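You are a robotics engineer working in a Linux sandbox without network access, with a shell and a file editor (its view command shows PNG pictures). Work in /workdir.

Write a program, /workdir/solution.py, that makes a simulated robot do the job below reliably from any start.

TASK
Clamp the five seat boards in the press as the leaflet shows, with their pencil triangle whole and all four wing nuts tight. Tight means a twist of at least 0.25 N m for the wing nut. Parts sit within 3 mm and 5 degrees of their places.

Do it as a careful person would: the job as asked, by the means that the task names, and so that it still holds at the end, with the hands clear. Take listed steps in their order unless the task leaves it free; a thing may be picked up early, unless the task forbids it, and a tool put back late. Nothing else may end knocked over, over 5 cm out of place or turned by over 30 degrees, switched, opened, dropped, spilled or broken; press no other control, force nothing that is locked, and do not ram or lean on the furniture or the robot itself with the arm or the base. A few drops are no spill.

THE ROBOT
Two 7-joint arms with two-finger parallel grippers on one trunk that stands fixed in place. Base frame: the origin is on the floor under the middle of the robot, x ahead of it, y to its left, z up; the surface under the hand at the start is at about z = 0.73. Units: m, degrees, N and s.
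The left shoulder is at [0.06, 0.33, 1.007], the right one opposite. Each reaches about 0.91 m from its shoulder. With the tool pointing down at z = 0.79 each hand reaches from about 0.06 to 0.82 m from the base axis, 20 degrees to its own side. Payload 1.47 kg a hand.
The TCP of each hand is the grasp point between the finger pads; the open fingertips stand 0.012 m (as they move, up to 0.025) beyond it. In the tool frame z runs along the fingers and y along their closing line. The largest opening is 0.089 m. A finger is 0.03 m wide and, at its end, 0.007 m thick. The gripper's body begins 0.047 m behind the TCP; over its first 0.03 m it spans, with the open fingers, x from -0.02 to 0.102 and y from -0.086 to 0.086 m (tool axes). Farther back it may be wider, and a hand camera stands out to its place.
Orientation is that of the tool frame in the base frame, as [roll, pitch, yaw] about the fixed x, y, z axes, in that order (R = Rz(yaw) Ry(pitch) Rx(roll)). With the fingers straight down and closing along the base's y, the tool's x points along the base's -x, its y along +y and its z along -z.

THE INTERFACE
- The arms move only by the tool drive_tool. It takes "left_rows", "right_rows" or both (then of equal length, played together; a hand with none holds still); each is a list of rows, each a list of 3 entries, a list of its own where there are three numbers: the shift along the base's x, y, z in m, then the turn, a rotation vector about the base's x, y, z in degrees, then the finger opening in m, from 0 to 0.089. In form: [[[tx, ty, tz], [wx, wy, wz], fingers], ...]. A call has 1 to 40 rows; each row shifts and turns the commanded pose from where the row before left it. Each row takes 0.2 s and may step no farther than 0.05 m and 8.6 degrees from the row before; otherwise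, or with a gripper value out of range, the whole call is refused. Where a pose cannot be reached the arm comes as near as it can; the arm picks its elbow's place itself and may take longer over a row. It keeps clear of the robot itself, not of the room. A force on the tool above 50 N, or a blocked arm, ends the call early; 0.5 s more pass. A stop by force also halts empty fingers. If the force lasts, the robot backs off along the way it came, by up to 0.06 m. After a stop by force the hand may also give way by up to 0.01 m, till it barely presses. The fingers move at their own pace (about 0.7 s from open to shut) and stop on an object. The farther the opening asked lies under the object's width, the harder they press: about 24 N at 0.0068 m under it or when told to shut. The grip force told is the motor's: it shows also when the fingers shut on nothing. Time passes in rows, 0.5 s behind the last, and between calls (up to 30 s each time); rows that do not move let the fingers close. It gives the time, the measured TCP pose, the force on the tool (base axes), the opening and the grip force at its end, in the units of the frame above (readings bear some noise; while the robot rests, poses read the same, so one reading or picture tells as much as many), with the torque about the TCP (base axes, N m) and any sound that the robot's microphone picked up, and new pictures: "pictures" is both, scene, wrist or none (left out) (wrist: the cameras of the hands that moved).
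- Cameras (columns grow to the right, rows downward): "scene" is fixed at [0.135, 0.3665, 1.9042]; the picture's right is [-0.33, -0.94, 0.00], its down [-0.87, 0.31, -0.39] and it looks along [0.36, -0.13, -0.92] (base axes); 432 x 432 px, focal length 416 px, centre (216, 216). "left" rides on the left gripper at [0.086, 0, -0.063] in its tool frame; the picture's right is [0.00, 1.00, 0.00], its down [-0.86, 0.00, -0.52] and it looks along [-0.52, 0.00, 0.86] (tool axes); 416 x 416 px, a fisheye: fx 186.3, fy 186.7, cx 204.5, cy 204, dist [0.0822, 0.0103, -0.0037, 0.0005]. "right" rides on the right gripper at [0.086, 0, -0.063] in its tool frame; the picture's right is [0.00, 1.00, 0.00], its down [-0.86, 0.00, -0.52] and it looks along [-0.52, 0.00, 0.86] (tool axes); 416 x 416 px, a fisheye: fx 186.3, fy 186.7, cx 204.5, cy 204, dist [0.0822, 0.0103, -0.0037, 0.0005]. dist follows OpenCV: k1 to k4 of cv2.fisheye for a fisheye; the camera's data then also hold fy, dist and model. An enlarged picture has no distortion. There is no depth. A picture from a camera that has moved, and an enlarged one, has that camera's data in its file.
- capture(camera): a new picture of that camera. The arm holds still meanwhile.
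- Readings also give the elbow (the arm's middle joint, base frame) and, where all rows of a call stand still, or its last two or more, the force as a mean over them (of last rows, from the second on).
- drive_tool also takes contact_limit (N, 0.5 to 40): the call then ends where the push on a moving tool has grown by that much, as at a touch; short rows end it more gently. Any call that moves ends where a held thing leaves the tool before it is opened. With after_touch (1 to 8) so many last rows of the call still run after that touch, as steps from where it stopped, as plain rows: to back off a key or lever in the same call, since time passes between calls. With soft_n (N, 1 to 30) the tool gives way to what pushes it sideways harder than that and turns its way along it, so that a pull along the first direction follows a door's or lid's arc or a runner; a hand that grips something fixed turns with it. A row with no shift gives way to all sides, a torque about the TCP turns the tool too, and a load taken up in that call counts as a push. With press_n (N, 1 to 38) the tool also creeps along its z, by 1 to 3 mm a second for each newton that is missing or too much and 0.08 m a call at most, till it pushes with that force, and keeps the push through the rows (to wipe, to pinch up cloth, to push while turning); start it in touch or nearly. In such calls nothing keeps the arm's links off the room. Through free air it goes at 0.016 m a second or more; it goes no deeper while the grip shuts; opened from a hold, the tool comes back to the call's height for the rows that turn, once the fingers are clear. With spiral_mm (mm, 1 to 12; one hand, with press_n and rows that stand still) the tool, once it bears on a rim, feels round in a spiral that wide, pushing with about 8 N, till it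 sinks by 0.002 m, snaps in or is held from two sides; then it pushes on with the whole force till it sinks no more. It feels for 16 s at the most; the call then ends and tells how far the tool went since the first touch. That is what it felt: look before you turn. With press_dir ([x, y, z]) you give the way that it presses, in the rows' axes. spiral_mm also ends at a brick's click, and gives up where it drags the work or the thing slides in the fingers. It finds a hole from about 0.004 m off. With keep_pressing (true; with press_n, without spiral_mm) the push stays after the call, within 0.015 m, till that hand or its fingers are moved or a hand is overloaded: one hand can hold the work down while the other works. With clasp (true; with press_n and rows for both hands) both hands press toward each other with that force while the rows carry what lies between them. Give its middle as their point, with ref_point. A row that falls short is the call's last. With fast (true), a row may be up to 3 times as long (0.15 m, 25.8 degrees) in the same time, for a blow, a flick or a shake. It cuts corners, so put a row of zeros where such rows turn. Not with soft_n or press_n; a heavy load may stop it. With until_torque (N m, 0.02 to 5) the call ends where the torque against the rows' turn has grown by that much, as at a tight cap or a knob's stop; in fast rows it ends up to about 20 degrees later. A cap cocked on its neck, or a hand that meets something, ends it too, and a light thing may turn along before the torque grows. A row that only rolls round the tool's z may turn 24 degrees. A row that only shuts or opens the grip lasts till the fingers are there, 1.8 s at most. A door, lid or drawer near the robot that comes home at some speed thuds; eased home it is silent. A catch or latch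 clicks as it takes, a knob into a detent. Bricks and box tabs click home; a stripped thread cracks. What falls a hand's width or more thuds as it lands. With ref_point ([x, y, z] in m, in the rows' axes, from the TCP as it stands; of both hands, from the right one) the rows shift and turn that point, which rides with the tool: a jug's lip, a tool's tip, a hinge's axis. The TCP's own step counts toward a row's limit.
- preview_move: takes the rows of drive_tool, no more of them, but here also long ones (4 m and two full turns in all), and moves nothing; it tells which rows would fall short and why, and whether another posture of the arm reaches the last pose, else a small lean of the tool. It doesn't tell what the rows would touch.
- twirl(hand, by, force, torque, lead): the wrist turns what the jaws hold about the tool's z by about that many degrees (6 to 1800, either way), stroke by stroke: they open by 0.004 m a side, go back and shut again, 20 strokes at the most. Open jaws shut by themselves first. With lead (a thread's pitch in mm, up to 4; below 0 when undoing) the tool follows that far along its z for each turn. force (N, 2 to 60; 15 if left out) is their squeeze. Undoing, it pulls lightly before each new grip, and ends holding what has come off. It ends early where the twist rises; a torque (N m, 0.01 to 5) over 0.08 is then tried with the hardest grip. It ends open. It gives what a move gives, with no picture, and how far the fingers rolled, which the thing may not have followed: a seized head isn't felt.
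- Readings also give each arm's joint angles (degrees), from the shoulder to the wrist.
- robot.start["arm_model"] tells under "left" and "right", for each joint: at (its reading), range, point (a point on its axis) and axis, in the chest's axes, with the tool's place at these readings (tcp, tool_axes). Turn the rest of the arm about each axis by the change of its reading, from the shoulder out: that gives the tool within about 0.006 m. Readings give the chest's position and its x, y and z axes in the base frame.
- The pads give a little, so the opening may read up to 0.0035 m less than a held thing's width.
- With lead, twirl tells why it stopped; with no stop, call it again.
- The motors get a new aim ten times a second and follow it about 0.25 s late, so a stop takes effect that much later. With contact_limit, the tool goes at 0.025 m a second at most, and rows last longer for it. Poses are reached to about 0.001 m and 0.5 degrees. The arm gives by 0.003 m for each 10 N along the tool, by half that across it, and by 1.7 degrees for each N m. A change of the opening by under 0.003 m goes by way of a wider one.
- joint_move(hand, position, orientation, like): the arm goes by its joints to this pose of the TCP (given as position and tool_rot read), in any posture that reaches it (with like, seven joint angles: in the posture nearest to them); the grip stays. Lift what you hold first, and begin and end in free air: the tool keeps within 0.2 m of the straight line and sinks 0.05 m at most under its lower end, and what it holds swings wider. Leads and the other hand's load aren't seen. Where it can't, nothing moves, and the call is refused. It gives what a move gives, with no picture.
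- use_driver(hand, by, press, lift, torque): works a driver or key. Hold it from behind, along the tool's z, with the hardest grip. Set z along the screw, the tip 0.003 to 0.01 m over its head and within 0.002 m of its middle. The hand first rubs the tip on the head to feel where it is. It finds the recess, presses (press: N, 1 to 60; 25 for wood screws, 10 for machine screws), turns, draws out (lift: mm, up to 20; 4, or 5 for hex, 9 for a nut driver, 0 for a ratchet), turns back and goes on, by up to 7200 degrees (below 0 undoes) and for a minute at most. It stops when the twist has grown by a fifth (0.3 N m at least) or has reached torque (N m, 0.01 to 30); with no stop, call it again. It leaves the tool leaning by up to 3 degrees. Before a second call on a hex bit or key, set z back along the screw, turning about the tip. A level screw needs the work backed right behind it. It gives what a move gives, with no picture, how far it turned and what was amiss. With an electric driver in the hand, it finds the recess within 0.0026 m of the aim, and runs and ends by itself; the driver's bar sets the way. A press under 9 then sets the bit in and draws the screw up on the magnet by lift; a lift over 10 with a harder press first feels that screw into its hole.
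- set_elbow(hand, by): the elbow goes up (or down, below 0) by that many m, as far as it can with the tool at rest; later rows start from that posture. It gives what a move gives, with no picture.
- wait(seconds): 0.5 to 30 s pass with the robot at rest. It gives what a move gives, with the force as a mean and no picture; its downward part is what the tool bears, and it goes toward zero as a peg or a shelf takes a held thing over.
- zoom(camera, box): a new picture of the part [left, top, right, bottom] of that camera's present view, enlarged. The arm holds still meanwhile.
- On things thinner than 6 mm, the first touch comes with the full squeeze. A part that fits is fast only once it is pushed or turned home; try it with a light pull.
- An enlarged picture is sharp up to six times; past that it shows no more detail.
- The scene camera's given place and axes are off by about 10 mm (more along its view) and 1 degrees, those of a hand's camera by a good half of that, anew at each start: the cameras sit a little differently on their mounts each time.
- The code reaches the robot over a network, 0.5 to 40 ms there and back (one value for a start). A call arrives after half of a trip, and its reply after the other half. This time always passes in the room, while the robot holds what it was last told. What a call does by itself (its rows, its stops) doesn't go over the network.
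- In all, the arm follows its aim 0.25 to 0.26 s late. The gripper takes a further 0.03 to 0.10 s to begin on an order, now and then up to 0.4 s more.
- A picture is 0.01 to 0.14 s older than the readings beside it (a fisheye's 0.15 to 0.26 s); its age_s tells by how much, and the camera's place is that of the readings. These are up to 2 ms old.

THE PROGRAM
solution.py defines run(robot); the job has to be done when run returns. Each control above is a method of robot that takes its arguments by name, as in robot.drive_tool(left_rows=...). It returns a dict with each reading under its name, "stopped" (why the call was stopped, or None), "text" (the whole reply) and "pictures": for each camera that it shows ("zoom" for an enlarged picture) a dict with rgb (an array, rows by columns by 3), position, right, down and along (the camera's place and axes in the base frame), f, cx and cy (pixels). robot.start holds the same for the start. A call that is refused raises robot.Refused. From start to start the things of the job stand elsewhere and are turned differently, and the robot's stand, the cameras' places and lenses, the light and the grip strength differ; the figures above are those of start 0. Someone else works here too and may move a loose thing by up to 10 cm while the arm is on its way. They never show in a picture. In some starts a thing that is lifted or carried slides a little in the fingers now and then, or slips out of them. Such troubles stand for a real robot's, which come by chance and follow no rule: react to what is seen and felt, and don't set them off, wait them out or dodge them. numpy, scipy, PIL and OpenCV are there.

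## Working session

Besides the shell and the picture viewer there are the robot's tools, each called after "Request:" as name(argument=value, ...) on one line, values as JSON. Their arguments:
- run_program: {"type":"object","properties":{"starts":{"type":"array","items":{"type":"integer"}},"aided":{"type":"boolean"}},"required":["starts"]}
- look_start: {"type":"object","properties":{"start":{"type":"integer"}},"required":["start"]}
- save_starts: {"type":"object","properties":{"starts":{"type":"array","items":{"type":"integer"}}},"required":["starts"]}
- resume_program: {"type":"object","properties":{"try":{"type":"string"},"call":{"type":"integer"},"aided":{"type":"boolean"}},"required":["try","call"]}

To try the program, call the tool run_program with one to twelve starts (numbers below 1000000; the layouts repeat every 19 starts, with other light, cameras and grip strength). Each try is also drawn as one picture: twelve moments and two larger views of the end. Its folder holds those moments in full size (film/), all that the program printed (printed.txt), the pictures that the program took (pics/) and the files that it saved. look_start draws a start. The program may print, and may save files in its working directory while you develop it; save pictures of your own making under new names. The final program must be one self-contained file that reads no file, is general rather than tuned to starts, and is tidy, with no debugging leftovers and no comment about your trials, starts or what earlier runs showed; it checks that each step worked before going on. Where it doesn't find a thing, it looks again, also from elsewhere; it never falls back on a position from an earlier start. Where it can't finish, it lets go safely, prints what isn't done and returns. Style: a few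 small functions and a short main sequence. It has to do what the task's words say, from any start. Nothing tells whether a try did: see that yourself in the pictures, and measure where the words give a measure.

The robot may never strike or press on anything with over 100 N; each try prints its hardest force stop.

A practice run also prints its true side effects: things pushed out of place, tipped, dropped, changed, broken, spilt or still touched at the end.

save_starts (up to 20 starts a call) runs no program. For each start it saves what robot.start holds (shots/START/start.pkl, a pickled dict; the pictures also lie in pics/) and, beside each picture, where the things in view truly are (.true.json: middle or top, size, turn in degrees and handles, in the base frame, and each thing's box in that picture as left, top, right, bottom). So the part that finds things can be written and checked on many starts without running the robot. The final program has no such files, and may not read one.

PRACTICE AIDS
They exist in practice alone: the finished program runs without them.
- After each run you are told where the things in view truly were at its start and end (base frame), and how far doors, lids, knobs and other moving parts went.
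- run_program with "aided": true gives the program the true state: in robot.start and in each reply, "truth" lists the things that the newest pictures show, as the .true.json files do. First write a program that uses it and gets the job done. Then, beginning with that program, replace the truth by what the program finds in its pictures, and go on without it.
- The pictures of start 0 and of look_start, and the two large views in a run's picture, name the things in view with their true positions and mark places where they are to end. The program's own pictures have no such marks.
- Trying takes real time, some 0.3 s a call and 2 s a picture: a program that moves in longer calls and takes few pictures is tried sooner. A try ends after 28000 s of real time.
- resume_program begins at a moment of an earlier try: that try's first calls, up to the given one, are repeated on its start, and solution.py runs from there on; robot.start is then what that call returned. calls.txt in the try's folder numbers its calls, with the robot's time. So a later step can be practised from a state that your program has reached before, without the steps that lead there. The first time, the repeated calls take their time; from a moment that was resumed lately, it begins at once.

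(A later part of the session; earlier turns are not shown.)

```bash
cd /workdir; cat src/h_lost.py
```

```text
# ---------------------------------------------------------------- finding a part that has fallen

class Clues:
    """An enlarged picture, prepared for trying many poses of a part at once."""

    def __init__(self, view, kind, spot):
        self.view, self.scale = view, view.focal[0] / np.linalg.norm(spot - view.eye)
        soft = cv2.GaussianBlur(np.sqrt(view.rgb.astype(np.float32)), (0, 0), 1)
        slopes = np.stack(np.gradient(soft, axis=(1, 0)), -1)
        strength = np.linalg.norm(slopes @ circle(1, 0, 16)[:8, :2].T, axis=2)
        strength = np.maximum(strength - np.roll(strength, 4, -1), 0)
        self.sharp = (strength / (strength + 0.25)).astype(np.float32)
        self.paint = cv2.GaussianBlur(kind.paint(view, view.rgb.astype(float)), (0, 0), 1)
        edges, rng = kind.edges, np.random.default_rng(0)
        lengthwise = np.abs(unit(edges[:, 1] - edges[:, 0])[:, 0]) > 0.6
        self.edges = np.vstack([rng.permutation(edges[group])[:40] for group in (lengthwise, ~lengthwise)])
        self.skin = rng.permutation(kind.skin)[:24]

    def blur(self, reach):
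        radius = reach * self.scale
        wide = maximum_filter(self.sharp, (1 + 2 * int(radius / 2),) * 2 + (1,))
        self.merit = gaussian_filter(wide, (radius / 2, radius / 2, 0))

    def pixels(self, places, turns, points):
        pixels = self.view.project(places[:, None] + points @ turns.swapaxes(1, 2))
        inside = ((pixels > 0) & (pixels < len(self.paint) - 1)).all(-1)
        return pixels, tuple((pixels.T[::-1] * inside.T + 0.5).astype(int).swapaxes(1, 2)), inside

    def support(self, places, turns):
        """How well the picture's edges and colours bear out each pose."""
        middles, normals = self.edges[:, :2].mean(1), self.edges[:, 2:]
        eyes = ((self.view.eye - places)[:, None] @ turns)[:, 0]
        first, second = [eyes @ n.T > (n * middles).sum(1) for n in normals.swapaxes(0, 1)]
        bend = (normals[:, 0] * normals[:, 1]).sum(1)
        shown = (first != second) | first & ((bend < 0.6) | (bend > 0.9999))
        pixels, index, inside = self.pixels(places, turns, middles)
        along = bearing(self.pixels(places, turns, self.edges[:, 1])[0] - pixels)
        merit = self.merit[(*index, np.round(along / 22.5 + 4).astype(int) % 8)]
        edges = (np.where(inside, merit, 0.25) * shown).sum(1) / np.maximum(shown.sum(1), 8)
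        _, index, inside = self.pixels(places, turns, self.skin)
        return edges * (0.25 + 0.75 * np.where(inside, self.paint[index], 0.5).mean(1))


class Relief:
    """The heights of the known things round a spot, studs left out."""

    def __init__(self, spot, boxes):
        self.corner = spot[:2] - 0.4
        grid = np.stack(np.meshgrid(*(self.corner[:, None] + 0.002 * np.arange(400)), 2, indexing="ij"), -1)
        self.heights = np.full((400, 400), TABLE)
        for box in boxes:
            if box.half[:2].max() > 0.005:
                self.heights = np.maximum(self.heights, box.top(grid[:, :, 0], -0.002))

    def drop(self, kind, places, turns):
        """The heights at which poses of a part come to bear on something."""
        points = kind.edges[::len(kind.edges) // 100 + 1, 0] @ turns.swapaxes(1, 2)
        cells = np.clip((places[:, None, :2] + points[..., :2] - self.corner) / 0.002 + 0.5, 0, 399)
        return (self.heights[tuple(np.moveaxis(cells.astype(int), -1, 0))] - points[..., 2]).max(1)


def likely_poses(views, kind, spot, radius, boxes):
    """Poses of a part that may lie anyhow near a spot: a swarm of guesses climbs towards the
    best agreement with the pictures while it is thinned out."""
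    rng, count, length = np.random.default_rng(1), 30000, kind.size[0]
    clues, relief = [Clues(view, kind, spot) for view in views], Relief(spot, boxes)

    def judge(middles, turns):
        """The middles' third number is the part's height over what lies under it."""
        places = middles - turns @ kind.middle
        places[:, 2] = relief.drop(kind, places, turns) + middles[:, 2]
        return places, np.mean([c.support(places, turns) for c in clues], 0) * (1 - 1.5 * middles[:, 2])

    def jolts(spread, count):
        return Rotation.from_rotvec(rng.normal(size=(count, 3)) * spread, degrees=True).as_matrix()

    middles = spot * (1, 1, 0) + rng.uniform(-radius, radius, (count, 3)) * (1, 1, 0)
    middles[:, 2] = np.maximum(rng.uniform(-0.2, 0.06, count), 0)
    rests = np.array([rest.R for rest in kind.rests[:1] + kind.rests])[rng.integers(len(kind.rests) + 1, size=count)]
    turns = jolts(12 * (rng.random((count, 1)) < 0.5), count) @ jolts(1000 * Z, count) @ rests
    size = np.sqrt(length / 0.044)
    for reach, kept in ((0.005, 500), (0.003, 120), (0.0018, 30), (0.001, 10)):
        for c in clues:
            c.blur(reach * size)
        scores = np.concatenate([judge(middles[k:k + 3000], turns[k:k + 3000])[1]
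                                 for k in range(0, len(turns), 3000)])
        best = distinct(middles, turns, scores, kept, 2 * reach * size)
        middles, turns, scores = middles[best], turns[best], scores[best]
        for _ in range(10):
            brood = 3000 // len(best)
            count = brood * len(best)
            steps = reach * size * rng.uniform(0.2, 1.6, (count, 1))
            near, turned = middles.repeat(brood, 0), turns.repeat(brood, 0)
            near += rng.normal(size=(count, 3)) * steps * (rng.random((count, 3)) < 0.6)
            near[:, 2] = near[:, 2].clip(0, 0.07) * (rng.random(count) < 0.8)
            turned = turned @ jolts(steps * 115 / np.array([kind.size[1], length, length])
                                    * (rng.random((count, 3)) < 0.5), count)
            trials = judge(near, turned)[1].reshape(-1, brood)
            better = trials.max(1) > scores
            chosen = (trials.argmax(1) + brood * np.arange(len(best)))[better]
            middles[better], turns[better], scores[better] = near[chosen], turned[chosen], trials.max(1)[better]
    places = judge(middles, turns)[0]
    return [(Pose(places[k], turns[k]), scores[k]) for k in np.argsort(-scores)[:5]]


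def distinct(middles, turns, scores, count, cell):
    """The indices of the best guesses, only one of those that are much alike."""
    order = np.argsort(-scores)
    keys = np.round(np.c_[middles / cell, np.abs(turns[:, 2]) * 2, np.abs(turns[:, 0, 0]) * 3][order])
    return order[np.sort(np.unique(keys, axis=0, return_index=True)[1])[:count]]


def fitted(views, kind, pose, boxes):
    """Refine the pose of a part that may shift and turn any way. Returns how well it fits, and it."""
    def model(numbers):
        return pose.turned(turn(pose.R @ numbers[3:]), pose(kind.middle)).shifted(numbers[:3])

    spans = np.r_[[0.005] * 3, np.minimum(0.3 / kind.size[[1, 0, 0]], 15)]
    best = model(refine(views, kind.shape, model, np.zeros(6), spans, (0.003, 0.002, 0.0012), boxes))
    return agreement(views, kind.shape, best, boxes), best


def right_way_round(views, kind, pose, boxes):
    """Of the poses in which the part looks the same, the one that its pencil lines bear out,
    or else the one nearest to a good rest."""
    def merit(twin):
        if kind in BOARDS:
            facing = [view for view in views if unit(view.eye - twin.p) @ twin.R[:, 2] > 0.25]
            return max((pencil_shade(view, kind, twin, boxes) for view in facing), default=0.15)
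        return max(rest.R[2] @ twin.R[2] - 0.001 * k for k, rest in enumerate(kind.rests))

    return max((pose @ twin for twin in kind.twins()), key=merit)


def hunt(bench, kind, spot, *but):
    """Look at a spot from three sides for a part that may lie anyhow. Returns its pose or None."""
    hand = min(bench.hands, key=lambda hand: abs(np.linalg.norm(hand.shoulder - spot) - 0.5))
    views, boxes, length = [], bench.boxes(*but), kind.size[0]
    for heading in (-110, 0, 110)[::hand.side]:
        aim_at(bench, hand, spot, heading, 0.24 + 0.35 * length, 25)
        views.append(hand.zoom(circle(0.1 + length / 2, spot, 12)))
    support, score, pose = max(((support, *fitted(views, kind, pose, boxes))
                                for pose, support in likely_poses(views, kind, spot, 0.1, boxes)),
                               key=lambda fit: fit[0] * fit[1])
    if kind is BAR:
        ends = [hand.zoom(end, 12) for end in np.split(kind.box(pose).corners(), 2) if hand.sees(end.mean(0))]
        rolled = [pose.turned(turn(pose.R[:, 0], roll), pose(kind.middle)) for roll in (0, 90)]
        pose = max((fitted(views + ends, kind, guess, boxes) for guess in rolled), key=lambda fit: fit[0])[1]
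        log('   rolls', [round(fitted(views + ends, kind, guess, boxes)[0], 2) for guess in rolled], len(ends))
    log('HUNT', kind.name, mm(spot), round(support, 2), round(score, 2), show(pose), save_fit('hunt', views, kind, pose, score))
    if support < 0.35 or score < (0.55 if kind is NUT else 0.78):
        return None
    part = Part(kind, right_way_round(views, kind, pose, boxes))
    return flat(*part.pose.p[:2], TABLE, part.pose.yaw) if part.lies_on_table() else part.pose


def find_missing(bench, kind, near):
    """Search the table and the press for a part, from a place outwards."""
    spots = [bench.press((x, y, 0.02)) for x in (-0.28, -0.1, 0.08, 0.24) for y in np.arange(-0.54, 0.55, 0.18)
             if x < 0.2 or abs(y) > 0.3]
    for k, spot in enumerate(sorted(spots, key=lambda spot: np.linalg.norm(spot - near))):
        if k in (0, 6):
            find_parts(bench, [kind], surveys()[:5] if k == 0 else surveys()[5:])
        if not bench.missing(kind):
            return
        pose = hunt(bench, kind, spot)
        if pose:
            bench.parts.append(Part(kind, pose, True))


def find_again(bench, part):
    """Bring up to date what is known of a part that may have fallen or been moved."""
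    spot = np.r_[part.middle[:2], max(TABLE + 0.02, part.middle[2] * (part.kind.size[0] > 0.1 and part.rest > 0))]
    pose = hunt(bench, part.kind, spot, part)
    bench.handled = None
    if pose is None:
        bench.forget(part)
        find_missing(bench, part.kind, spot)
    elif part.placed and np.linalg.norm((pose.p - part.pose.p)[:2]) < 0.004 and pose.R[2, 2] > 0.95:
        part.pose = flat(*part.pose.p, pose.yaw)
    else:
        part.pose, part.placed, part.certain = pose, False, True


# ---------------------------------------------------------------- mending

def let_go(bench):
    """Lay down whatever is held, on a free place if there is a way to one, and lift the hands off."""
    hold, bench.hold = bench.hold, None
    if hold:
        part, hand = hold.part, hold.hand
        part.pose = hold.pose
        for poses in free_places(bench, part, part.kind.rests[part.rest]) if hold.holds() else ():
            way = puts(bench, hand, part.kind, hold.grip, poses, bench.boxes(part))
            if way:
                bench.hold = hold if hold.tries else None
                hold.tries -= 1
                travel(bench, hand, hold.tool_for(way[1].shifted(0.025 * Z)), None, part, hold.held)
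                hand.feel(hand.pose.shifted(-0.04 * Z), limit=3)
                part.pose, bench.hold = hold.pose, None
                break
    for hand in bench.hands:
        if hand.pose.p[2] < TABLE + 0.16 or hand.opening == 0:
            hand.fingers(min(hand.width + 0.008, WIDE_OPEN))
            hand.drive(hand.route(within_reach(hand, hand.pose.shifted(0.05 * Z)), step=0.02))


def put_right(bench, part):
    """Make one move that brings a fallen part nearer to lying upright on the table."""
    finals = turning_plans(bench, part) if part.rest else None
    plan = finals and direct_plan(bench, [part], finals)
    if plan:
        log('TURN', desc(plan), show(plan.goal))
        relay(bench, plan)
    elif not bring_nearer(bench, part, finals):
        bench.handled = part
        raise Trouble(f"the {part.kind.name} cannot be taken from where it lies")


def tidy_up(bench):
    """Find the part that was last handled, and lay out whatever has fallen."""
    for _ in range(10):
        if bench.handled:
            find_again(bench, bench.handled)
        for part in bench.loose():
            if part.kind is not NUT and part.lies_at(bench.goals):
                part.place(bench.goals[0].p[2])
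        fallen = [part for part in bench.loose() if not (part.lies_on_table() or part.lies_at(bench.goals))]
        if not fallen:
            return
        put_right(bench, max(fallen, key=lambda part: part.middle[2]))
    raise Trouble("a fallen part does not come to lie upright")


def at_hand(bench, kind):
    """The parts of a kind that lie ready on the table; they are searched for if there are none."""
    if not bench.loose(kind):
        find_missing(bench, kind, bench.press.p)
        tidy_up(bench)
    if not bench.loose(kind):
        raise Trouble(f"no {kind.name} is found")
    return bench.loose(kind)


def take_stock(bench):
    """Get back to a known state after a trouble."""
    spot = bench.handled.middle if bench.handled else bench.press.p
    tidy_up(bench)
    hand = min(bench.hands, key=lambda hand: abs(np.linalg.norm(hand.shoulder - spot) - 0.5))
    survey(bench, hand, spot)
    find_parts(bench, STOCK, surveys()[:5])
    placed = [part for part in bench.parts if part.placed]
    if placed and all(part.kind in BOARDS for part in placed):
        last = max(placed, key=lambda part: BOARDS.index(part.kind))
        aim_at(bench, bench.hands[0], last.pose.p, 0, 0.3)
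        sighted(bench, bench.hands[0], last, 0.015)
```

```bash
cd /workdir; ls runs/028_start218; ls runs/028_start218/film | head -20; cat runs/028_start218/printed.txt | head -50; cat off.py | head -40; ls shots | head -50
```

```text
calls.txt
film
film.png
fits
joints.txt
log.txt
pics
printed.txt
solution.py
state
00_0s.png
01_41s.png
02_95s.png
03_145s.png
04_217s.png
05_342s.png
06_483s.png
07_748s.png
08_883s.png
09_1044s.png
10_1286s.png
11_1451s.png
T 5 wedge is not where it was; done 1442.3
import pickle, sys, glob, time
import numpy as np, cv2
from PIL import Image
np.set_printoptions(precision=4, suppress=True, linewidth=160)
def build(parts):
    src=''.join(open(f'/workdir/src/{p}.py').read()+'\n\n' for p in parts)
    return src
def load(run, ns):
    C,LOG=pickle.load(open(f'/workdir/runs/{run}/log.pkl','rb'))
    V=[]
    for d in LOG:
        v=ns['View'].__new__(ns['View']); v.__dict__.update(d); v.tool=ns['Pose'](*d['tool']); V.append(v)
        if run.startswith('008'): v.centre=v.centre-0.25
    return C,V
def grid(ims,cols,out='m.png',size=None):
    if size: ims=[cv2.resize(i,(size,size),interpolation=cv2.INTER_AREA) for i in ims]
    h=max(i.shape[0] for i in ims); w=max(i.shape[1] for i in ims)
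    M=np.zeros((h*((len(ims)+cols-1)//cols),w*cols,3),np.uint8)
    for k,i in enumerate(ims):
        if i.ndim==2: i=np.dstack([i]*3)
        M[(k//cols)*h:(k//cols)*h+i.shape[0],(k%cols)*w:(k%cols)*w+i.shape[1]]=i
    Image.fromarray(M).save(out)
RUNS=[f'008_start{s}' for s in (4,7,11,13,16,17,21,25,27,33)]
0
1
10
11
12
13
14
15
16
17
18
2
3
4
5
6
7
8
9
```

```bash
cd /workdir; for s in 208 210 214 217; do echo == $s; grep -n -B6 -A6 "TROUBLE" runs/028_start$s/log.txt | grep -v -E "examine|UNWIND|   ->|survey" | cut -c1-190 | head -60; done
```

```text
== 208
216-[453 544s]    lowered [1.5, 0.4, 46.8] [-0.8  0.1 -0.7]
217-[454 552s]    stop: stopped in row 3 (right hand): it sank and bears again, or is held from two sides; the com
218-[454 552s]    spiral [0.6, 3.1, 3.6] [1.2 1.1 0.2]
219-[455 553s]    stop: stopped in row 4 (right hand): touch; the 
220-[455 553s]    lowered [0.0, 0.0, 3.6] [0.  0.1 0.7]
221-[459 555s] sighted True bar 0.58 [720.3, 53.8, 772.0] yaw -90.0 tilt 0.0
222:[459 555s] TROUBLE the bar is not seen in its place @ assemble lay put_in
225-[472 578s]    rolls [np.float64(0.94), np.float64(0.88)] 2
226-[472 578s] HUNT bar [720.3, 53.8, 750.0] 0.64 0.97 [720.7, 47.2, 800.6] yaw 90.0 tilt 0.4 None
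--
244-[496 610s] STEP 7 bar
245-[496 610s] TAKE bar right pitch 0 at [55.6, 0.0, 38.4] open 0.039 skew 0 from [567.9, -159.0, 730.0] yaw -0.5 tilt 0.0 [570.2, 46.8, 772.0] yaw 90.1 tilt 0.0
246-[500 615s] sighted False bar 0.50 [582.4, -158.7, 730.0] yaw -0.4 tilt 0.0
247:[500 615s] TROUBLE the bar is not where it was @ assemble lay put_in fetch take still_there
248-[511 631s]    rolls [np.float64(1.0), np.float64(0.85)] 2
249-[511 631s] HUNT bar [567.9, -159.0, 750.0] 0.77 1.0 [639.7, -159.4, 755.8] yaw -0.5 tilt 0.8 None
250-[516 643s] sighted True bar 1.00 [639.8, -158.7, 730.0] yaw -0.6 tilt 0.0
251-[517 643s] sighted True washer 0.87 [579.3, -276.2, 730.0] yaw -14.6 tilt 0.0
252-[518 643s] sighted True wing nut 0.77 [744.5, -206.8, 730.0] yaw -7.5 tilt 0.0
253-[519 643s] sighted True washer 1.00 [707.3, -256.8, 730.0] yaw -14.6 tilt 0.0
--
329-[685 1075s]    stop: stopped in row 8 (left hand): touch; the c
330-[685 1075s]    lowered [-0.9, -0.1, 0.2] [0.4 0.1 0.5]
331-[686 1092s]    spiral [-0.6, 0.1, -0.9] [ 0.4 -1.8  5.1] None
332-[687 1095s]    wring 50 49.9 twist 0.04 [0.02 0.05 0.04] [ 0.8 -2.2  3.1] 0.0039 [-0.1, 0.5, 35.8]
333-[688 1096s]    pull [-0.8, 0.4, -1.2] [0.0, 0.1, 0.1] [ 4.9 -5.3 -8.1]
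334-[697 1138s]    stop: stopped in row 11 (left hand): the held thing left the tool; the commanded pose is now the
335:[697 1138s] TROUBLE the left hand was stopped: stopped in row 11 (left hand): the held thing left the tool; the commanded pose is now the measured one @ assemble screw_on run_down
338-[708 1159s] HUNT wing nut [570.1, 198.8, 750.0] 0.53 0.7 [570.5, 199.7, 810.5] yaw 96.9 tilt 0.9 None
340-[719 1206s] sighted True wing nut 0.82 [569.5, 200.9, 806.0] yaw -44.7 tilt 0.0
341-[719 1206s] STEP 15 wing nut
== 210
117-[293 399s]    in hand 0.95 [-0.2, -0.0, 0.3] [-0.    0.23  0.  ] moved 0.6 wedge 0.95 [644.9, 37.0, 796.4] yaw 180.0 tilt 0.4
118-[295 404s]    lowered [-1.3, 0.1, 0.0] [-0.3 -1.3  2. ]
119-[298 406s] sighted True wedge 0.98 [643.7, 37.5, 752.0] yaw -179.9 tilt 0.0
120-[298 406s] STEP 6 bar
121-[298 406s] TAKE bar left pitch 16 at [30.5, 0.0, 41.9] open 0.048 skew 0 from [602.8, -82.2, 730.0] yaw 4.6 tilt 0.0 [720.3, 146.6, 772.0] yaw -89.9 tilt 0.0
122-[303 416s] sighted False bar 0.52 [610.2, -81.6, 730.0] yaw 4.7 tilt 0.0
123:[303 416s] TROUBLE the bar is not where it was @ assemble lay put_in fetch take still_there
124-[315 437s]    rolls [np.float64(0.97), np.float64(0.83)] 2
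125-[315 437s] HUNT bar [602.8, -82.2, 750.0] 0.79 0.98 [622.8, -81.0, 755.7] yaw -175.4 tilt 1.9 None
126-[320 449s] sighted True bar 1.00 [622.1, -80.7, 730.0] yaw -175.5 tilt 0.0
127-[321 449s] sighted True wing nut 0.86 [622.2, -222.8, 730.0] yaw 45.2 tilt 0.0
128-[322 449s] sighted True washer 1.00 [531.6, -255.0, 730.0] yaw -0.0 tilt 0.0
129-[323 449s] sighted True bar 1.00 [664.3, -154.3, 730.0] yaw 1.6 tilt 0.0
== 214
137-[319 460s]    dipped 0.01 [-0.2 -0.7 -2.3] [-0.3, -0.2, 0.1] [-0.1 -0.   0.3]
138-[320 462s]    stop: stopped in row 9 (left hand): touch; the c
139-[320 462s]    lowered [-0.5, 0.0, 18.1] [ 0.2 -0.5  2.1]
140-[321 479s]    spiral [-3.6, -5.4, 17.2] [-3.4 -1.4  6.1]
141-[322 480s]    stop: stopped in row 2 (left hand): touch; the c
142-[322 480s]    lowered [1.0, 0.1, 16.8] [-0.4 -1.2  0.9]
143:[322 480s] TROUBLE the bar does not go into its place @ assemble lay put_in
144-[327 512s]    stop: stopped in row 11 (left hand): touch; the 
147-[340 536s]    rolls [np.float64(0.97), np.float64(0.86)] 2
148-[340 536s] HUNT bar [380.0, 202.8, 750.0] 0.77 1.0 [354.3, 155.5, 729.9] yaw 60.4 tilt 0.4 None
149-[343 548s] sighted True wing nut 0.87 [428.1, 150.6, 730.0] yaw 141.2 tilt 0.0
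--
161-[364 579s] sighted True bar 1.00 [719.6, 146.8, 772.0] yaw 90.4 tilt 0.0
162-[364 579s] STEP 7 bar
163-[364 579s] TAKE bar right pitch 16 at [30.5, 0.0, 41.9] open 0.048 skew 0 from [657.2, -146.8, 730.0] yaw -0.0 tilt 0.0 [570.3, 146.4, 772.0] yaw 90.0 tilt 0.0
166-[370 590s] sighted False bar 0.41 [653.6, -118.4, 730.0] yaw -10.4 tilt 0.0
167:[370 590s] TROUBLE the bar is not where it was @ assemble lay put_in fetch take still_there
168-[381 607s]    rolls [np.float64(1.0), np.float64(0.83)] 2
169-[381 607s] HUNT bar [657.2, -146.8, 750.0] 0.79 1.0 [659.2, -99.9, 756.4] yaw -17.5 tilt 0.8 None
170-[384 619s] sighted True wing nut 0.77 [693.5, -243.7, 730.0] yaw 145.8 tilt 0.0
171-[385 619s] sighted True wing nut 0.83 [566.9, -223.5, 730.0] yaw 167.5 tilt 0.0
172-[386 619s] sighted True washer 1.00 [473.1, -80.7, 730.0] yaw -14.4 tilt 0.0
173-[387 619s] sighted True bar 1.00 [659.1, -99.6, 730.0] yaw -17.5 tilt 0.0
--
223-[473 818s]    lowered [0.0, -0.1, -2.9] [ 0.4 -1.   8.3]
224-[476 821s] sighted True washer 0.92 [570.5, -4.2, 798.0] yaw 0.0 tilt 0.0
225-[476 821s] STEP 12 wing nut
226-[476 821s] TAKE wing nut left pitch 0 at [-0.0, -0.0, 37.2] open 0.035 skew 0 from [428.1, 150.6, 730.0] yaw 141.2 tilt 0.0 [720.2, 298.5, 814.5] yaw -150.0 tilt 0.0
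227-[480 830s] sighted True wing nut 0.91 [427.2, 151.6, 730.0] yaw 141.3 tilt 0.0
228-[483 833s] sighted False wing nut 0.00 [429.5, 150.8, 730.0] yaw 139.9 tilt 0.0
229:[483 833s] TROUBLE the wing nut is not where it was @ assemble screw_on start_nut fetch take still_there
230-[492 848s] HUNT wing nut [427.2, 151.6, 750.0] 0.67 0.68 [395.1, 194.3, 730.7] yaw 159.2 tilt 0.3 None
231-[495 860s] sighted True wing nut 0.80 [395.1, 194.2, 730.0] yaw 159.1 tilt 0.0
233-[495 860s] STEP 12 wing nut
234-[495 860s] TAKE wing nut left pitch 0 at [-0.0, -0.0, 37.2] open 0.035 skew 0 from [395.1, 194.2, 730.0] yaw 159.1 tilt 0.0 [720.2, 298.5, 814.5] yaw -150.0 tilt 0.0
235-[497 863s] sighted True wing nut 0.91 [394.5, 194.3, 730.0] yaw 159.3 tilt 0.0
== 217
188-[387 501s] HUNT board 5 [775.1, 146.7, 750.0] 0.57 0.7 [694.8, 107.2, 762.1] yaw 4.7 tilt 22.5 None
189-[393 522s] HUNT board 5 [595.1, 146.4, 750.0] 0.53 0.75 [691.8, 107.1, 762.8] yaw 4.6 tilt 26.9 None
192-[401 547s] HUNT board 5 [775.4, -33.3, 750.0] 0.5 0.8 [693.9, 165.9, 762.2] yaw -179.7 tilt 26.8 None
193:[401 547s] TROUBLE the board 5 cannot be taken from where it lies @ assemble lay_board put_in at_hand tidy_up put_right
196-[409 574s] HUNT board 5 [694.0, 161.4, 771.1] 0.6 0.75 [695.1, 99.4, 778.8] yaw -175.4 tilt 19.6 None
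--
297-[617 968s] STEP 7 bar
298-[617 968s] TAKE bar right pitch 16 at [30.5, 0.0, 41.9] open 0.048 skew 0 from [630.4, -74.7, 730.0] yaw -0.9 tilt 0.0 [620.1, 146.5, 772.0] yaw 90.1 tilt 0.0
301-[623 982s] sighted True bar 1.00 [630.2, -76.6, 730.0] yaw -1.0 tilt 0.0
302-[627 985s] sighted False bar 0.00 [630.1, -77.4, 730.0] yaw -0.1 tilt 0.0
303:[627 985s] TROUBLE the bar is not where it was @ assemble lay put_in fetch take still_there
304-[638 1001s]    rolls [np.float64(0.97), np.float64(0.86)] 2
305-[638 1001s] HUNT bar [630.2, -76.6, 750.0] 0.69 0.97 [586.3, -123.8, 730.1] yaw 177.6 tilt 0.5 None
306-[641 1014s] sighted True bar 0.65 [586.4, -124.4, 730.0] yaw 177.5 tilt 0.0
307-[642 1014s] sighted True wing nut 0.73 [514.9, 80.0, 730.0] yaw 41.8 tilt 0.0
308-[643 1014s] sighted True wing nut 0.84 [685.8, -262.3, 730.0] yaw 39.9 tilt 0.0
```

```bash
cd /workdir; grep -v -E "examine|UNWIND|   ->|survey" runs/028_start217/log.txt | sed -n 60,150p | cut -c1-200
```

```text
[231 256s]    lowered [-0.0, -0.4, -0.2] [ 1.1 -0.3 -0.1]
[236 258s] sighted True board 2 0.89 [695.3, 181.6, 752.0] yaw -0.1 tilt 0.0
[238 266s]    stop: stopped in row 21 (left hand): touch; the 
[238 266s]    pushed left [-0.3, 1.3, 0.1] [-0.3 -1.7 -0.1]
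[244 270s] sighted True board 2 1.00 [694.1, 205.7, 752.0] yaw 0.0 tilt 0.0
[244 270s]    gap [-0.9, 0.1, 0.0]
[244 270s] STEP 2 board 3
[244 270s] TAKE board 3 left pitch 0 at [0.0, 0.0, 30.1] open 0.070 skew 0 from [553.9, 508.8, 730.0] yaw 82.1 tilt 0.0 [695.1, 137.6, 752.0] yaw 0.1 tilt 0.0
[248 276s] sighted True board 3 1.00 [554.5, 508.8, 730.0] yaw 82.1 tilt 0.0
[253 279s] sighted True board 3 1.00 [554.0, 508.8, 730.0] yaw 82.1 tilt 0.0
[259 295s]    in hand 1.0 [0.1, -0.0, 0.5] [ 0.    0.22 -0.  ] moved 0.3 board 3 1.00 [701.0, 137.1, 796.9] yaw 0.2 tilt 4.1
[262 300s]    stop: stopped in row 3 (left hand): touch; the c
[262 300s]    lowered [-0.1, 0.2, 0.2] [0.  0.1 0.5]
[267 302s] sighted True board 3 1.00 [694.6, 137.4, 752.0] yaw 0.5 tilt 0.0
[269 311s]    stop: stopped in row 21 (left hand): touch; the 
[269 311s]    pushed left [0.4, 1.2, 0.0] [ 0.3 -0.4 -0.9]
[275 315s] sighted True board 3 1.00 [694.3, 161.8, 752.0] yaw 0.1 tilt 0.0
[275 315s]    gap [-0.7, 0.2, 0.0]
[275 315s] STEP 3 board 4
[279 320s] TAKE board 4 left pitch 0 at [0.0, 0.0, 31.6] open 0.058 skew 0 from [654.9, 523.1, 730.0] yaw -81.9 tilt 0.0 [695.2, 91.6, 752.0] yaw 0.1 tilt 0.0
[283 325s] sighted True board 4 1.00 [654.7, 523.3, 730.0] yaw -81.8 tilt 0.0
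[288 328s] sighted True board 4 1.00 [655.2, 523.6, 730.0] yaw -81.8 tilt 0.0
[294 344s]    in hand 1.0 [0.1, 0.0, 0.4] [-0.    0.09 -0.  ] moved 0.2 board 4 1.00 [701.0, 90.5, 796.9] yaw 0.3 tilt 4.1
[297 349s]    stop: stopped in row 3 (left hand): touch; the c
[297 349s]    lowered [0.8, 0.2, -0.0] [ 0.6 -0.2 -0.3]
[302 351s] sighted True board 4 0.83 [696.5, 91.2, 752.0] yaw 0.5 tilt 0.0
[304 360s]    stop: stopped in row 21 (left hand): touch; the 
[304 360s]    pushed left [-0.4, 1.2, 0.1] [-1.3 -1.  -0.4]
[310 364s] sighted True board 4 1.00 [695.2, 116.2, 752.0] yaw 0.1 tilt 0.0
[310 364s]    gap [0.1, 0.6, 0.0]
[310 364s] STEP 4 board 5
[320 377s] sighted True wing nut 0.76 [562.9, -381.0, 730.0] yaw 105.4 tilt 0.0
[321 377s] sighted True washer 1.00 [423.9, -281.7, 730.0] yaw -14.5 tilt 0.0
[322 377s] sighted True washer 1.00 [506.3, -244.2, 730.0] yaw -14.5 tilt 0.0
[325 380s] sighted True bar 0.96 [696.3, -170.8, 730.0] yaw 176.4 tilt 0.0
[326 380s] sighted True wedge 1.00 [796.8, -373.3, 730.0] yaw 3.0 tilt 0.0
[327 380s] sighted True wing nut 0.71 [765.6, -224.8, 730.0] yaw 171.8 tilt 0.0
[328 380s] sighted True washer 1.00 [905.8, -164.2, 730.0] yaw -14.5 tilt 0.0
[329 380s] sighted True wing nut 0.69 [685.9, -261.6, 730.0] yaw 39.9 tilt 0.0
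[332 385s] sighted True washer 1.00 [412.8, -58.2, 730.0] yaw -14.3 tilt 0.0
[333 385s] sighted True wing nut 0.81 [515.4, 79.4, 730.0] yaw 41.3 tilt 0.0
[340 402s] HUNT board 5 [775.1, 146.7, 750.0] 0.36 0.69 [694.7, 246.8, 768.5] yaw 179.9 tilt 15.9 None
[346 425s] HUNT board 5 [595.1, 146.4, 750.0] 0.55 0.94 [695.3, 117.5, 772.9] yaw 0.2 tilt 2.2 None
[346 425s] DRAG board 5 [695.3, 117.5, 772.9] yaw 0.2 tilt 2.2 [0.1, -40.0, 0.0] 0.0
[349 441s]    stop: stopped in row 7 (left hand): touch; the c
[349 441s]    touch [0.2, 0.2, -2.3] [-0.5 -0.8  0. ]
[350 444s]    dragged [1.6, -38.0, -2.3] [-1.   6.1  9.6]
[358 459s] HUNT board 5 [695.3, 77.1, 762.9] 0.59 0.69 [693.7, 108.0, 764.9] yaw 4.5 tilt 28.6 None
[367 476s] sighted True wing nut 0.75 [562.9, -381.1, 730.0] yaw 105.4 tilt 0.0
[368 476s] sighted True washer 1.00 [423.8, -282.0, 730.0] yaw -14.5 tilt 0.0
[369 476s] sighted True washer 1.00 [506.2, -244.4, 730.0] yaw -14.5 tilt 0.0
[372 479s] sighted True bar 0.98 [695.3, -170.6, 730.0] yaw 176.4 tilt 0.0
[373 479s] sighted True wedge 1.00 [796.4, -372.7, 730.0] yaw 3.0 tilt 0.0
[374 479s] sighted True wing nut 0.71 [765.6, -225.0, 730.0] yaw 171.8 tilt 0.0
[375 479s] sighted True washer 1.00 [906.2, -164.6, 730.0] yaw -14.5 tilt 0.0
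[376 479s] sighted True wing nut 0.69 [686.3, -262.1, 730.0] yaw 39.9 tilt 0.0
[379 483s] sighted True washer 1.00 [412.8, -58.4, 730.0] yaw -14.3 tilt 0.0
[380 483s] sighted True wing nut 0.79 [515.5, 79.4, 730.0] yaw 41.5 tilt 0.0
[387 501s] HUNT board 5 [775.1, 146.7, 750.0] 0.57 0.7 [694.8, 107.2, 762.1] yaw 4.7 tilt 22.5 None
[393 522s] HUNT board 5 [595.1, 146.4, 750.0] 0.53 0.75 [691.8, 107.1, 762.8] yaw 4.6 tilt 26.9 None
[401 547s] HUNT board 5 [775.4, -33.3, 750.0] 0.5 0.8 [693.9, 165.9, 762.2] yaw -179.7 tilt 26.8 None
[401 547s] TROUBLE the board 5 cannot be taken from where it lies @ assemble lay_board put_in at_hand tidy_up put_right
[409 574s] HUNT board 5 [694.0, 161.4, 771.1] 0.6 0.75 [695.1, 99.4, 778.8] yaw -175.4 tilt 19.6 None
[418 592s] sighted True wing nut 0.78 [562.8, -381.1, 730.0] yaw 105.4 tilt 0.0
[419 592s] sighted True washer 1.00 [423.7, -282.1, 730.0] yaw -14.5 tilt 0.0
[420 592s] sighted True washer 1.00 [506.1, -244.5, 730.0] yaw -14.5 tilt 0.0
[423 595s] sighted True bar 0.96 [696.3, -171.0, 730.0] yaw 176.4 tilt 0.0
[424 595s] sighted True wedge 1.00 [796.5, -373.2, 730.0] yaw 3.0 tilt 0.0
[425 595s] sighted True wing nut 0.70 [765.7, -225.1, 730.0] yaw 171.8 tilt 0.0
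[426 595s] sighted True washer 1.00 [906.3, -164.3, 730.0] yaw -14.5 tilt 0.0
[427 595s] sighted True wing nut 0.69 [686.1, -261.8, 730.0] yaw 40.0 tilt 0.0
[430 600s] sighted True washer 1.00 [412.9, -58.2, 730.0] yaw -14.3 tilt 0.0
[431 600s] sighted True wing nut 0.81 [515.5, 79.3, 730.0] yaw 41.5 tilt 0.0
[438 618s] HUNT board 5 [775.1, 146.7, 750.0] 0.57 0.65 [695.1, 107.6, 763.2] yaw 4.6 tilt 24.0 None
[444 640s] HUNT board 5 [595.1, 146.4, 750.0] 0.53 0.63 [692.9, 98.4, 781.2] yaw 4.5 tilt 26.9 None
[450 661s] HUNT board 5 [774.8, 326.7, 750.0] 0.43 0.72 [695.9, 253.5, 791.7] yaw 179.9 tilt 8.9 None
[456 683s] HUNT board 5 [594.8, 326.4, 750.0] 0.43 0.69 [694.1, 246.7, 771.9] yaw 0.8 tilt 20.6 None
[464 709s] HUNT board 5 [775.4, -33.3, 750.0] 0.51 0.68 [696.2, 101.0, 775.9] yaw 4.4 tilt 10.1 None
[470 731s] HUNT board 5 [595.4, -33.6, 750.0] 0.53 0.75 [695.7, 99.7, 771.5] yaw 3.2 tilt 7.5 None
[481 757s] sighted True wing nut 0.90 [562.9, -380.5, 730.0] yaw 105.4 tilt 0.0
[482 757s] sighted True washer 1.00 [424.0, -281.4, 730.0] yaw -14.5 tilt 0.0
[483 757s] sighted True washer 1.00 [506.6, -244.0, 730.0] yaw -14.5 tilt 0.0
[488 761s] sighted True bar 0.97 [695.6, -170.5, 730.0] yaw 176.4 tilt 0.0
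[489 761s] sighted True wedge 1.00 [796.4, -372.6, 730.0] yaw 3.1 tilt 0.0
[490 761s] sighted True wing nut 0.85 [766.1, -224.2, 730.0] yaw 171.8 tilt 0.0
[491 761s] sighted True washer 1.00 [906.2, -163.6, 730.0] yaw -14.5 tilt 0.0
[492 761s] sighted False wing nut 0.50 [685.8, -261.4, 730.0] yaw 39.2 tilt 0.0
[496 766s] sighted True washer 1.00 [412.6, -57.9, 730.0] yaw -14.3 tilt 0.0
[497 766s] sighted True wing nut 0.81 [515.4, 79.9, 730.0] yaw 41.4 tilt 0.0
[508 785s] sighted True washer 1.00 [423.6, -281.9, 730.0] yaw -14.5 tilt 0.0
[509 785s] sighted True washer 1.00 [506.0, -244.3, 730.0] yaw -14.5 tilt 0.0
```

```bash
cd /workdir; grep -v -E "examine|UNWIND|   ->|survey" runs/028_start215/log.txt | grep -B22 -A22 "not between" | cut -c1-200; echo; grep -v -E "examine|UNWIND|   ->|survey" runs/028_start215/log.txt | grep -B12 -A8 "not seen in" | cut -c1-200;  grep -v -E "examine|UNWIND|   ->|survey" runs/028_start214/log.txt | grep -B22 -A4 "does not go" | cut -c1-200
```

```text
[913 1783s]    clamp 0.004 [1.8 2.  0.2] [ 0.03  0.13 -0.15]
[914 1786s]    stop: stopped in row 10 (right hand): the torque grew by the amount asked; the commanded pose is
[914 1786s]    wring 90 24.5 twist 0.029 [-0.07 -0.16  0.03] [-2.4 -0.4  1.6] 0.004 [-0.0, -0.2, 36.7]
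[922 1800s]    clamp 0.004 [-3.  -0.9  2.6] [-0.05 -0.05  0.23]
[923 1801s]    stop: stopped in row 2 (left hand): the torque grew by the amount asked; the commanded pose is n
[923 1801s]    wring 90 0.2 twist 0.15 [-0.07 -0.26  0.15] [ 0.9 -0.5 -0.3] 0.004 [-0.1, 0.3, 36.8]
[928 1808s]    clamp 0.0037 [-1.8 -0.5  1.3] [ 0.03 -0.06  0.03]
[929 1808s]    stop: stopped in row 2 (left hand): the torque grew by the amount asked; the commanded pose is n
[929 1808s]    wring 90 0.4 twist 0.17 [ 0.01 -0.29  0.17] [ 1.2 -0.3 -0.2] 0.0037 [0.6, -0.1, 37.1]
[936 1822s]    clamp 0.0054 [-1.2 -0.9 -0.3] [-0.19 -0.14  0.01]
[937 1827s]    stop: stopped in row 13 (right hand): the held thing left the tool; the commanded pose is now th
[937 1827s]    wring 90 32.3 twist 0.006 [0.01 0.01 0.  ] [ 1.  -0.2  0. ] 0.0 [-3.8, -5.3, 42.5]
[942 1834s]    clamp 0.0037 [ 0.5 -1.1  0.3] [0.07 0.21 0.01]
[943 1834s]    stop: stopped in row 2 (right hand): the torque grew by the amount asked; the commanded pose is 
[943 1834s]    wring 90 1.0 twist -0.18 [-0.02  0.12 -0.18] [-0.8 -0.2  1. ] 0.0037 [-0.2, -0.4, 36.7]
[950 1848s]    clamp 0.0041 [-0.6  1.2  0.6] [0.07 0.28 0.16]
[951 1848s]    stop: stopped in row 2 (left hand): the torque grew by the amount asked; the commanded pose is n
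[951 1848s]    wring 90 0.2 twist 0.21 [ 0.03 -0.32  0.21] [-0.9  1.2  0.7] 0.0041 [0.2, 0.2, 37.6]
[956 1855s]    clamp 0.004 [-1.4 -0.7  1.4] [-0.01  0.04  0.17]
[957 1856s]    stop: stopped in row 2 (left hand): the torque grew by the amount asked; the commanded pose is n
[957 1856s]    wring 90 0.3 twist 0.121 [-0.03 -0.18  0.12] [ 1.8  0.1 -0.1] 0.004 [-0.6, -0.3, 37.7]
[964 1870s]    clamp 0.0 [ 1.1 -3.   3.8] [-0.07 -0.03 -0.01]
[964 1870s] TROUBLE the wing nut is not between the fingers @ assemble g tighten_all tighten
[974 1891s] HUNT wing nut [720.7, 44.5, 750.0] 0.51 0.8 [719.9, 45.5, 807.0] yaw 153.6 tilt 1.4 None
[981 1910s]    clamp 0.0042 [ 1.8  1.1 -0.1] [0.05 0.28 0.2 ]
[982 1911s]    stop: stopped in row 2 (left hand): the torque grew by the amount asked; the commanded pose is n
[982 1911s]    wring 90 0.2 twist 0.17 [-0.03 -0.3   0.17] [ 0.8 -0.5 -0.3] 0.0042 [-0.5, 0.6, 37.0]
[988 1918s]    clamp 0.0041 [ 0.3 -0.6 -0.3] [ 0.01 -0.32  0.21]
[989 1919s]    stop: stopped in row 2 (left hand): the torque grew by the amount asked; the commanded pose is n
[989 1919s]    wring 90 0.1 twist 0.22 [ 0.05 -0.27  0.22] [ 2.1 -0.8 -0.2] 0.0041 [0.5, -0.1, 36.7]
[998 1936s]    clamp 0.0054 [-2.5 -2.5  0.5] [-0.21  0.04  0.11]
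[999 1937s]    stop: stopped in row 3 (right hand): the torque grew by the amount asked; the commanded pose is 
[999 1937s]    wring 90 1.6 twist -0.206 [ 0.04  0.22 -0.2 ] [-0.1  1.1  1. ] 0.0054 [-5.2, -3.1, 39.3]
[1004 1943s]    clamp 0.0042 [ 0.4 -1.5  0.3] [ 0.09  0.28 -0.21]
[1005 1945s]    stop: stopped in row 3 (right hand): the torque grew by the amount asked; the commanded pose is 
[1005 1945s]    wring 90 5.5 twist -0.01 [ 0.08  0.11 -0.01] [ 0.6 -1.1 -0.2] 0.0042 [-0.1, -0.4, 38.0]

[392 495s] TAKE bar left pitch 16 at [-30.5, 0.0, 41.9] open 0.048 skew 0 from [665.1, -35.1, 730.0] yaw 173.3 tilt 0.0 [721.2, 197.2, 772.0] yaw 90.3 tilt 0.0
[396 498s] sighted True bar 0.77 [672.6, -37.0, 730.0] yaw 173.8 tilt 0.0
[400 501s] sighted True bar 0.75 [669.9, -36.7, 730.0] yaw 173.7 tilt 0.0
[406 518s]    in hand 0.49 [0.0, -9.1, -1.4] [0.   2.28 0.  ] moved 10.4 bar 0.49 [722.1, 188.9, 838.9] yaw 90.1 tilt 2.2
[408 521s]    dipped -0.5 [-1.   0.7  0.5] [0.7, 0.1, 1.9] [ 0.9 -0.2  0. ]
[409 526s]    dipped -0.3 [-0.2  0.   0.4] [-0.4, -0.5, -0.8] [-0.5  0.3 -0.4]
[411 534s]    stop: stopped in row 11 (left hand): touch; the 
[411 534s]    lowered [0.3, 0.8, 10.2] [ 0.5 -0.1  1.9]
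[412 551s]    spiral [3.2, -0.4, 9.1] [ 1.7 -2.7  6.4]
[413 552s]    stop: stopped in row 3 (left hand): touch; the c
[413 552s]    lowered [-0.5, 0.3, 9.2] [ 0.6 -1.7  0.8]
[417 554s] sighted True bar 0.50 [725.4, 200.7, 772.0] yaw 90.3 tilt 0.0
[417 554s] TROUBLE the bar is not seen in its place @ assemble lay put_in
[428 568s]    rolls [np.float64(0.96), np.float64(0.88)] 2
[428 568s] HUNT bar [725.4, 200.7, 750.0] 0.81 0.97 [723.9, 247.4, 797.4] yaw 91.1 tilt 10.2 None
[428 568s] RELAY bar left pitch 0 at [-55.6, 0.0, 38.4] open 0.048 skew 0 from [723.9, 247.4, 797.4] yaw 91.1 tilt 10.2 [460.0, 200.0, 730.0] yaw 90.0 tilt 0.0
[432 582s] sighted True bar 1.00 [723.4, 248.0, 797.4] yaw 91.1 tilt 10.2
[436 586s] sighted True bar 1.00 [723.1, 247.8, 797.4] yaw 91.0 tilt 10.2
[441 597s]    in hand 1.0 [0.0, -0.2, -0.3] [ 0.   -0.21 -0.  ] moved 0.3 bar 1.00 [459.7, 198.7, 756.1] yaw 90.4 tilt 0.1
[443 599s]    stop: stopped in row 6 (left hand): touch; the c
[443 599s]    lowered [0.7, 1.1, 3.5] [ 0.  -0.9 -1.1]
[303 411s]    dipped 0.07 [-0.7  0.4  9.9] [0.9, -0.8, 7.8] [-0.3 -0.4 -0.1]
[304 412s]    stop: stopped in row 3 (left hand): touch; the c
[304 412s]    lowered [0.8, -0.8, 44.3] [0.2 0.1 0. ]
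[305 429s]    spiral [-0.6, -1.3, 43.2] [-1.4  1.5  6.8]
[306 430s]    stop: stopped in row 3 (left hand): touch; the c
[306 430s]    lowered [-0.1, -0.1, 43.1] [0.5 0.3 1.3]
[309 432s]    in hand 0.83 [0.1, -17.4, 3.6] [ 0.  -5.3 -0. ] moved 5.5 bar 0.83 [719.6, 128.8, 844.6] yaw -89.7 tilt 6.0
[311 435s]    dipped -0.06 [-0.3 -0.6  0.2] [0.2, 0.1, -0.7] [ 0.1  0.2 -0.1]
[311 435s]    dipped -0.06 [-0.3 -0.6  0.2] [0.2, 0.1, -0.7] [ 0.1  0.2 -0.1]
[312 436s]    stop: stopped in row 5 (left hand): touch; the c
[312 436s]    lowered [0.9, 0.0, 27.7] [ 0.1 -0.4  1.3]
[313 453s]    spiral [2.9, 5.2, 28.5] [-3.1 -0.7  9.2]
[314 454s]    stop: stopped in row 3 (left hand): touch; the c
[314 454s]    lowered [0.5, 0.2, 28.6] [-2.3 -0.8  1.4]
[317 456s]    in hand 0.75 [0.1, -19.0, -18.2] [ 0.   -6.22 -0.  ] moved 16.0 bar 0.75 [721.4, 129.5, 821.9] yaw -89.8 tilt 7.1
[319 460s]    dipped 0.01 [-0.2 -0.7 -2.3] [-0.3, -0.2, 0.1] [-0.1 -0.   0.3]
[319 460s]    dipped 0.01 [-0.2 -0.7 -2.3] [-0.3, -0.2, 0.1] [-0.1 -0.   0.3]
[320 462s]    stop: stopped in row 9 (left hand): touch; the c
[320 462s]    lowered [-0.5, 0.0, 18.1] [ 0.2 -0.5  2.1]
[321 479s]    spiral [-3.6, -5.4, 17.2] [-3.4 -1.4  6.1]
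[322 480s]    stop: stopped in row 2 (left hand): touch; the c
[322 480s]    lowered [1.0, 0.1, 16.8] [-0.4 -1.2  0.9]
[322 480s] TROUBLE the bar does not go into its place @ assemble lay put_in
[327 512s]    stop: stopped in row 11 (left hand): touch; the 
[340 536s]    rolls [np.float64(0.97), np.float64(0.86)] 2
[340 536s] HUNT bar [380.0, 202.8, 750.0] 0.77 1.0 [354.3, 155.5, 729.9] yaw 60.4 tilt 0.4 None
[343 548s] sighted True wing nut 0.87 [428.1, 150.6, 730.0] yaw 141.2 tilt 0.0
```

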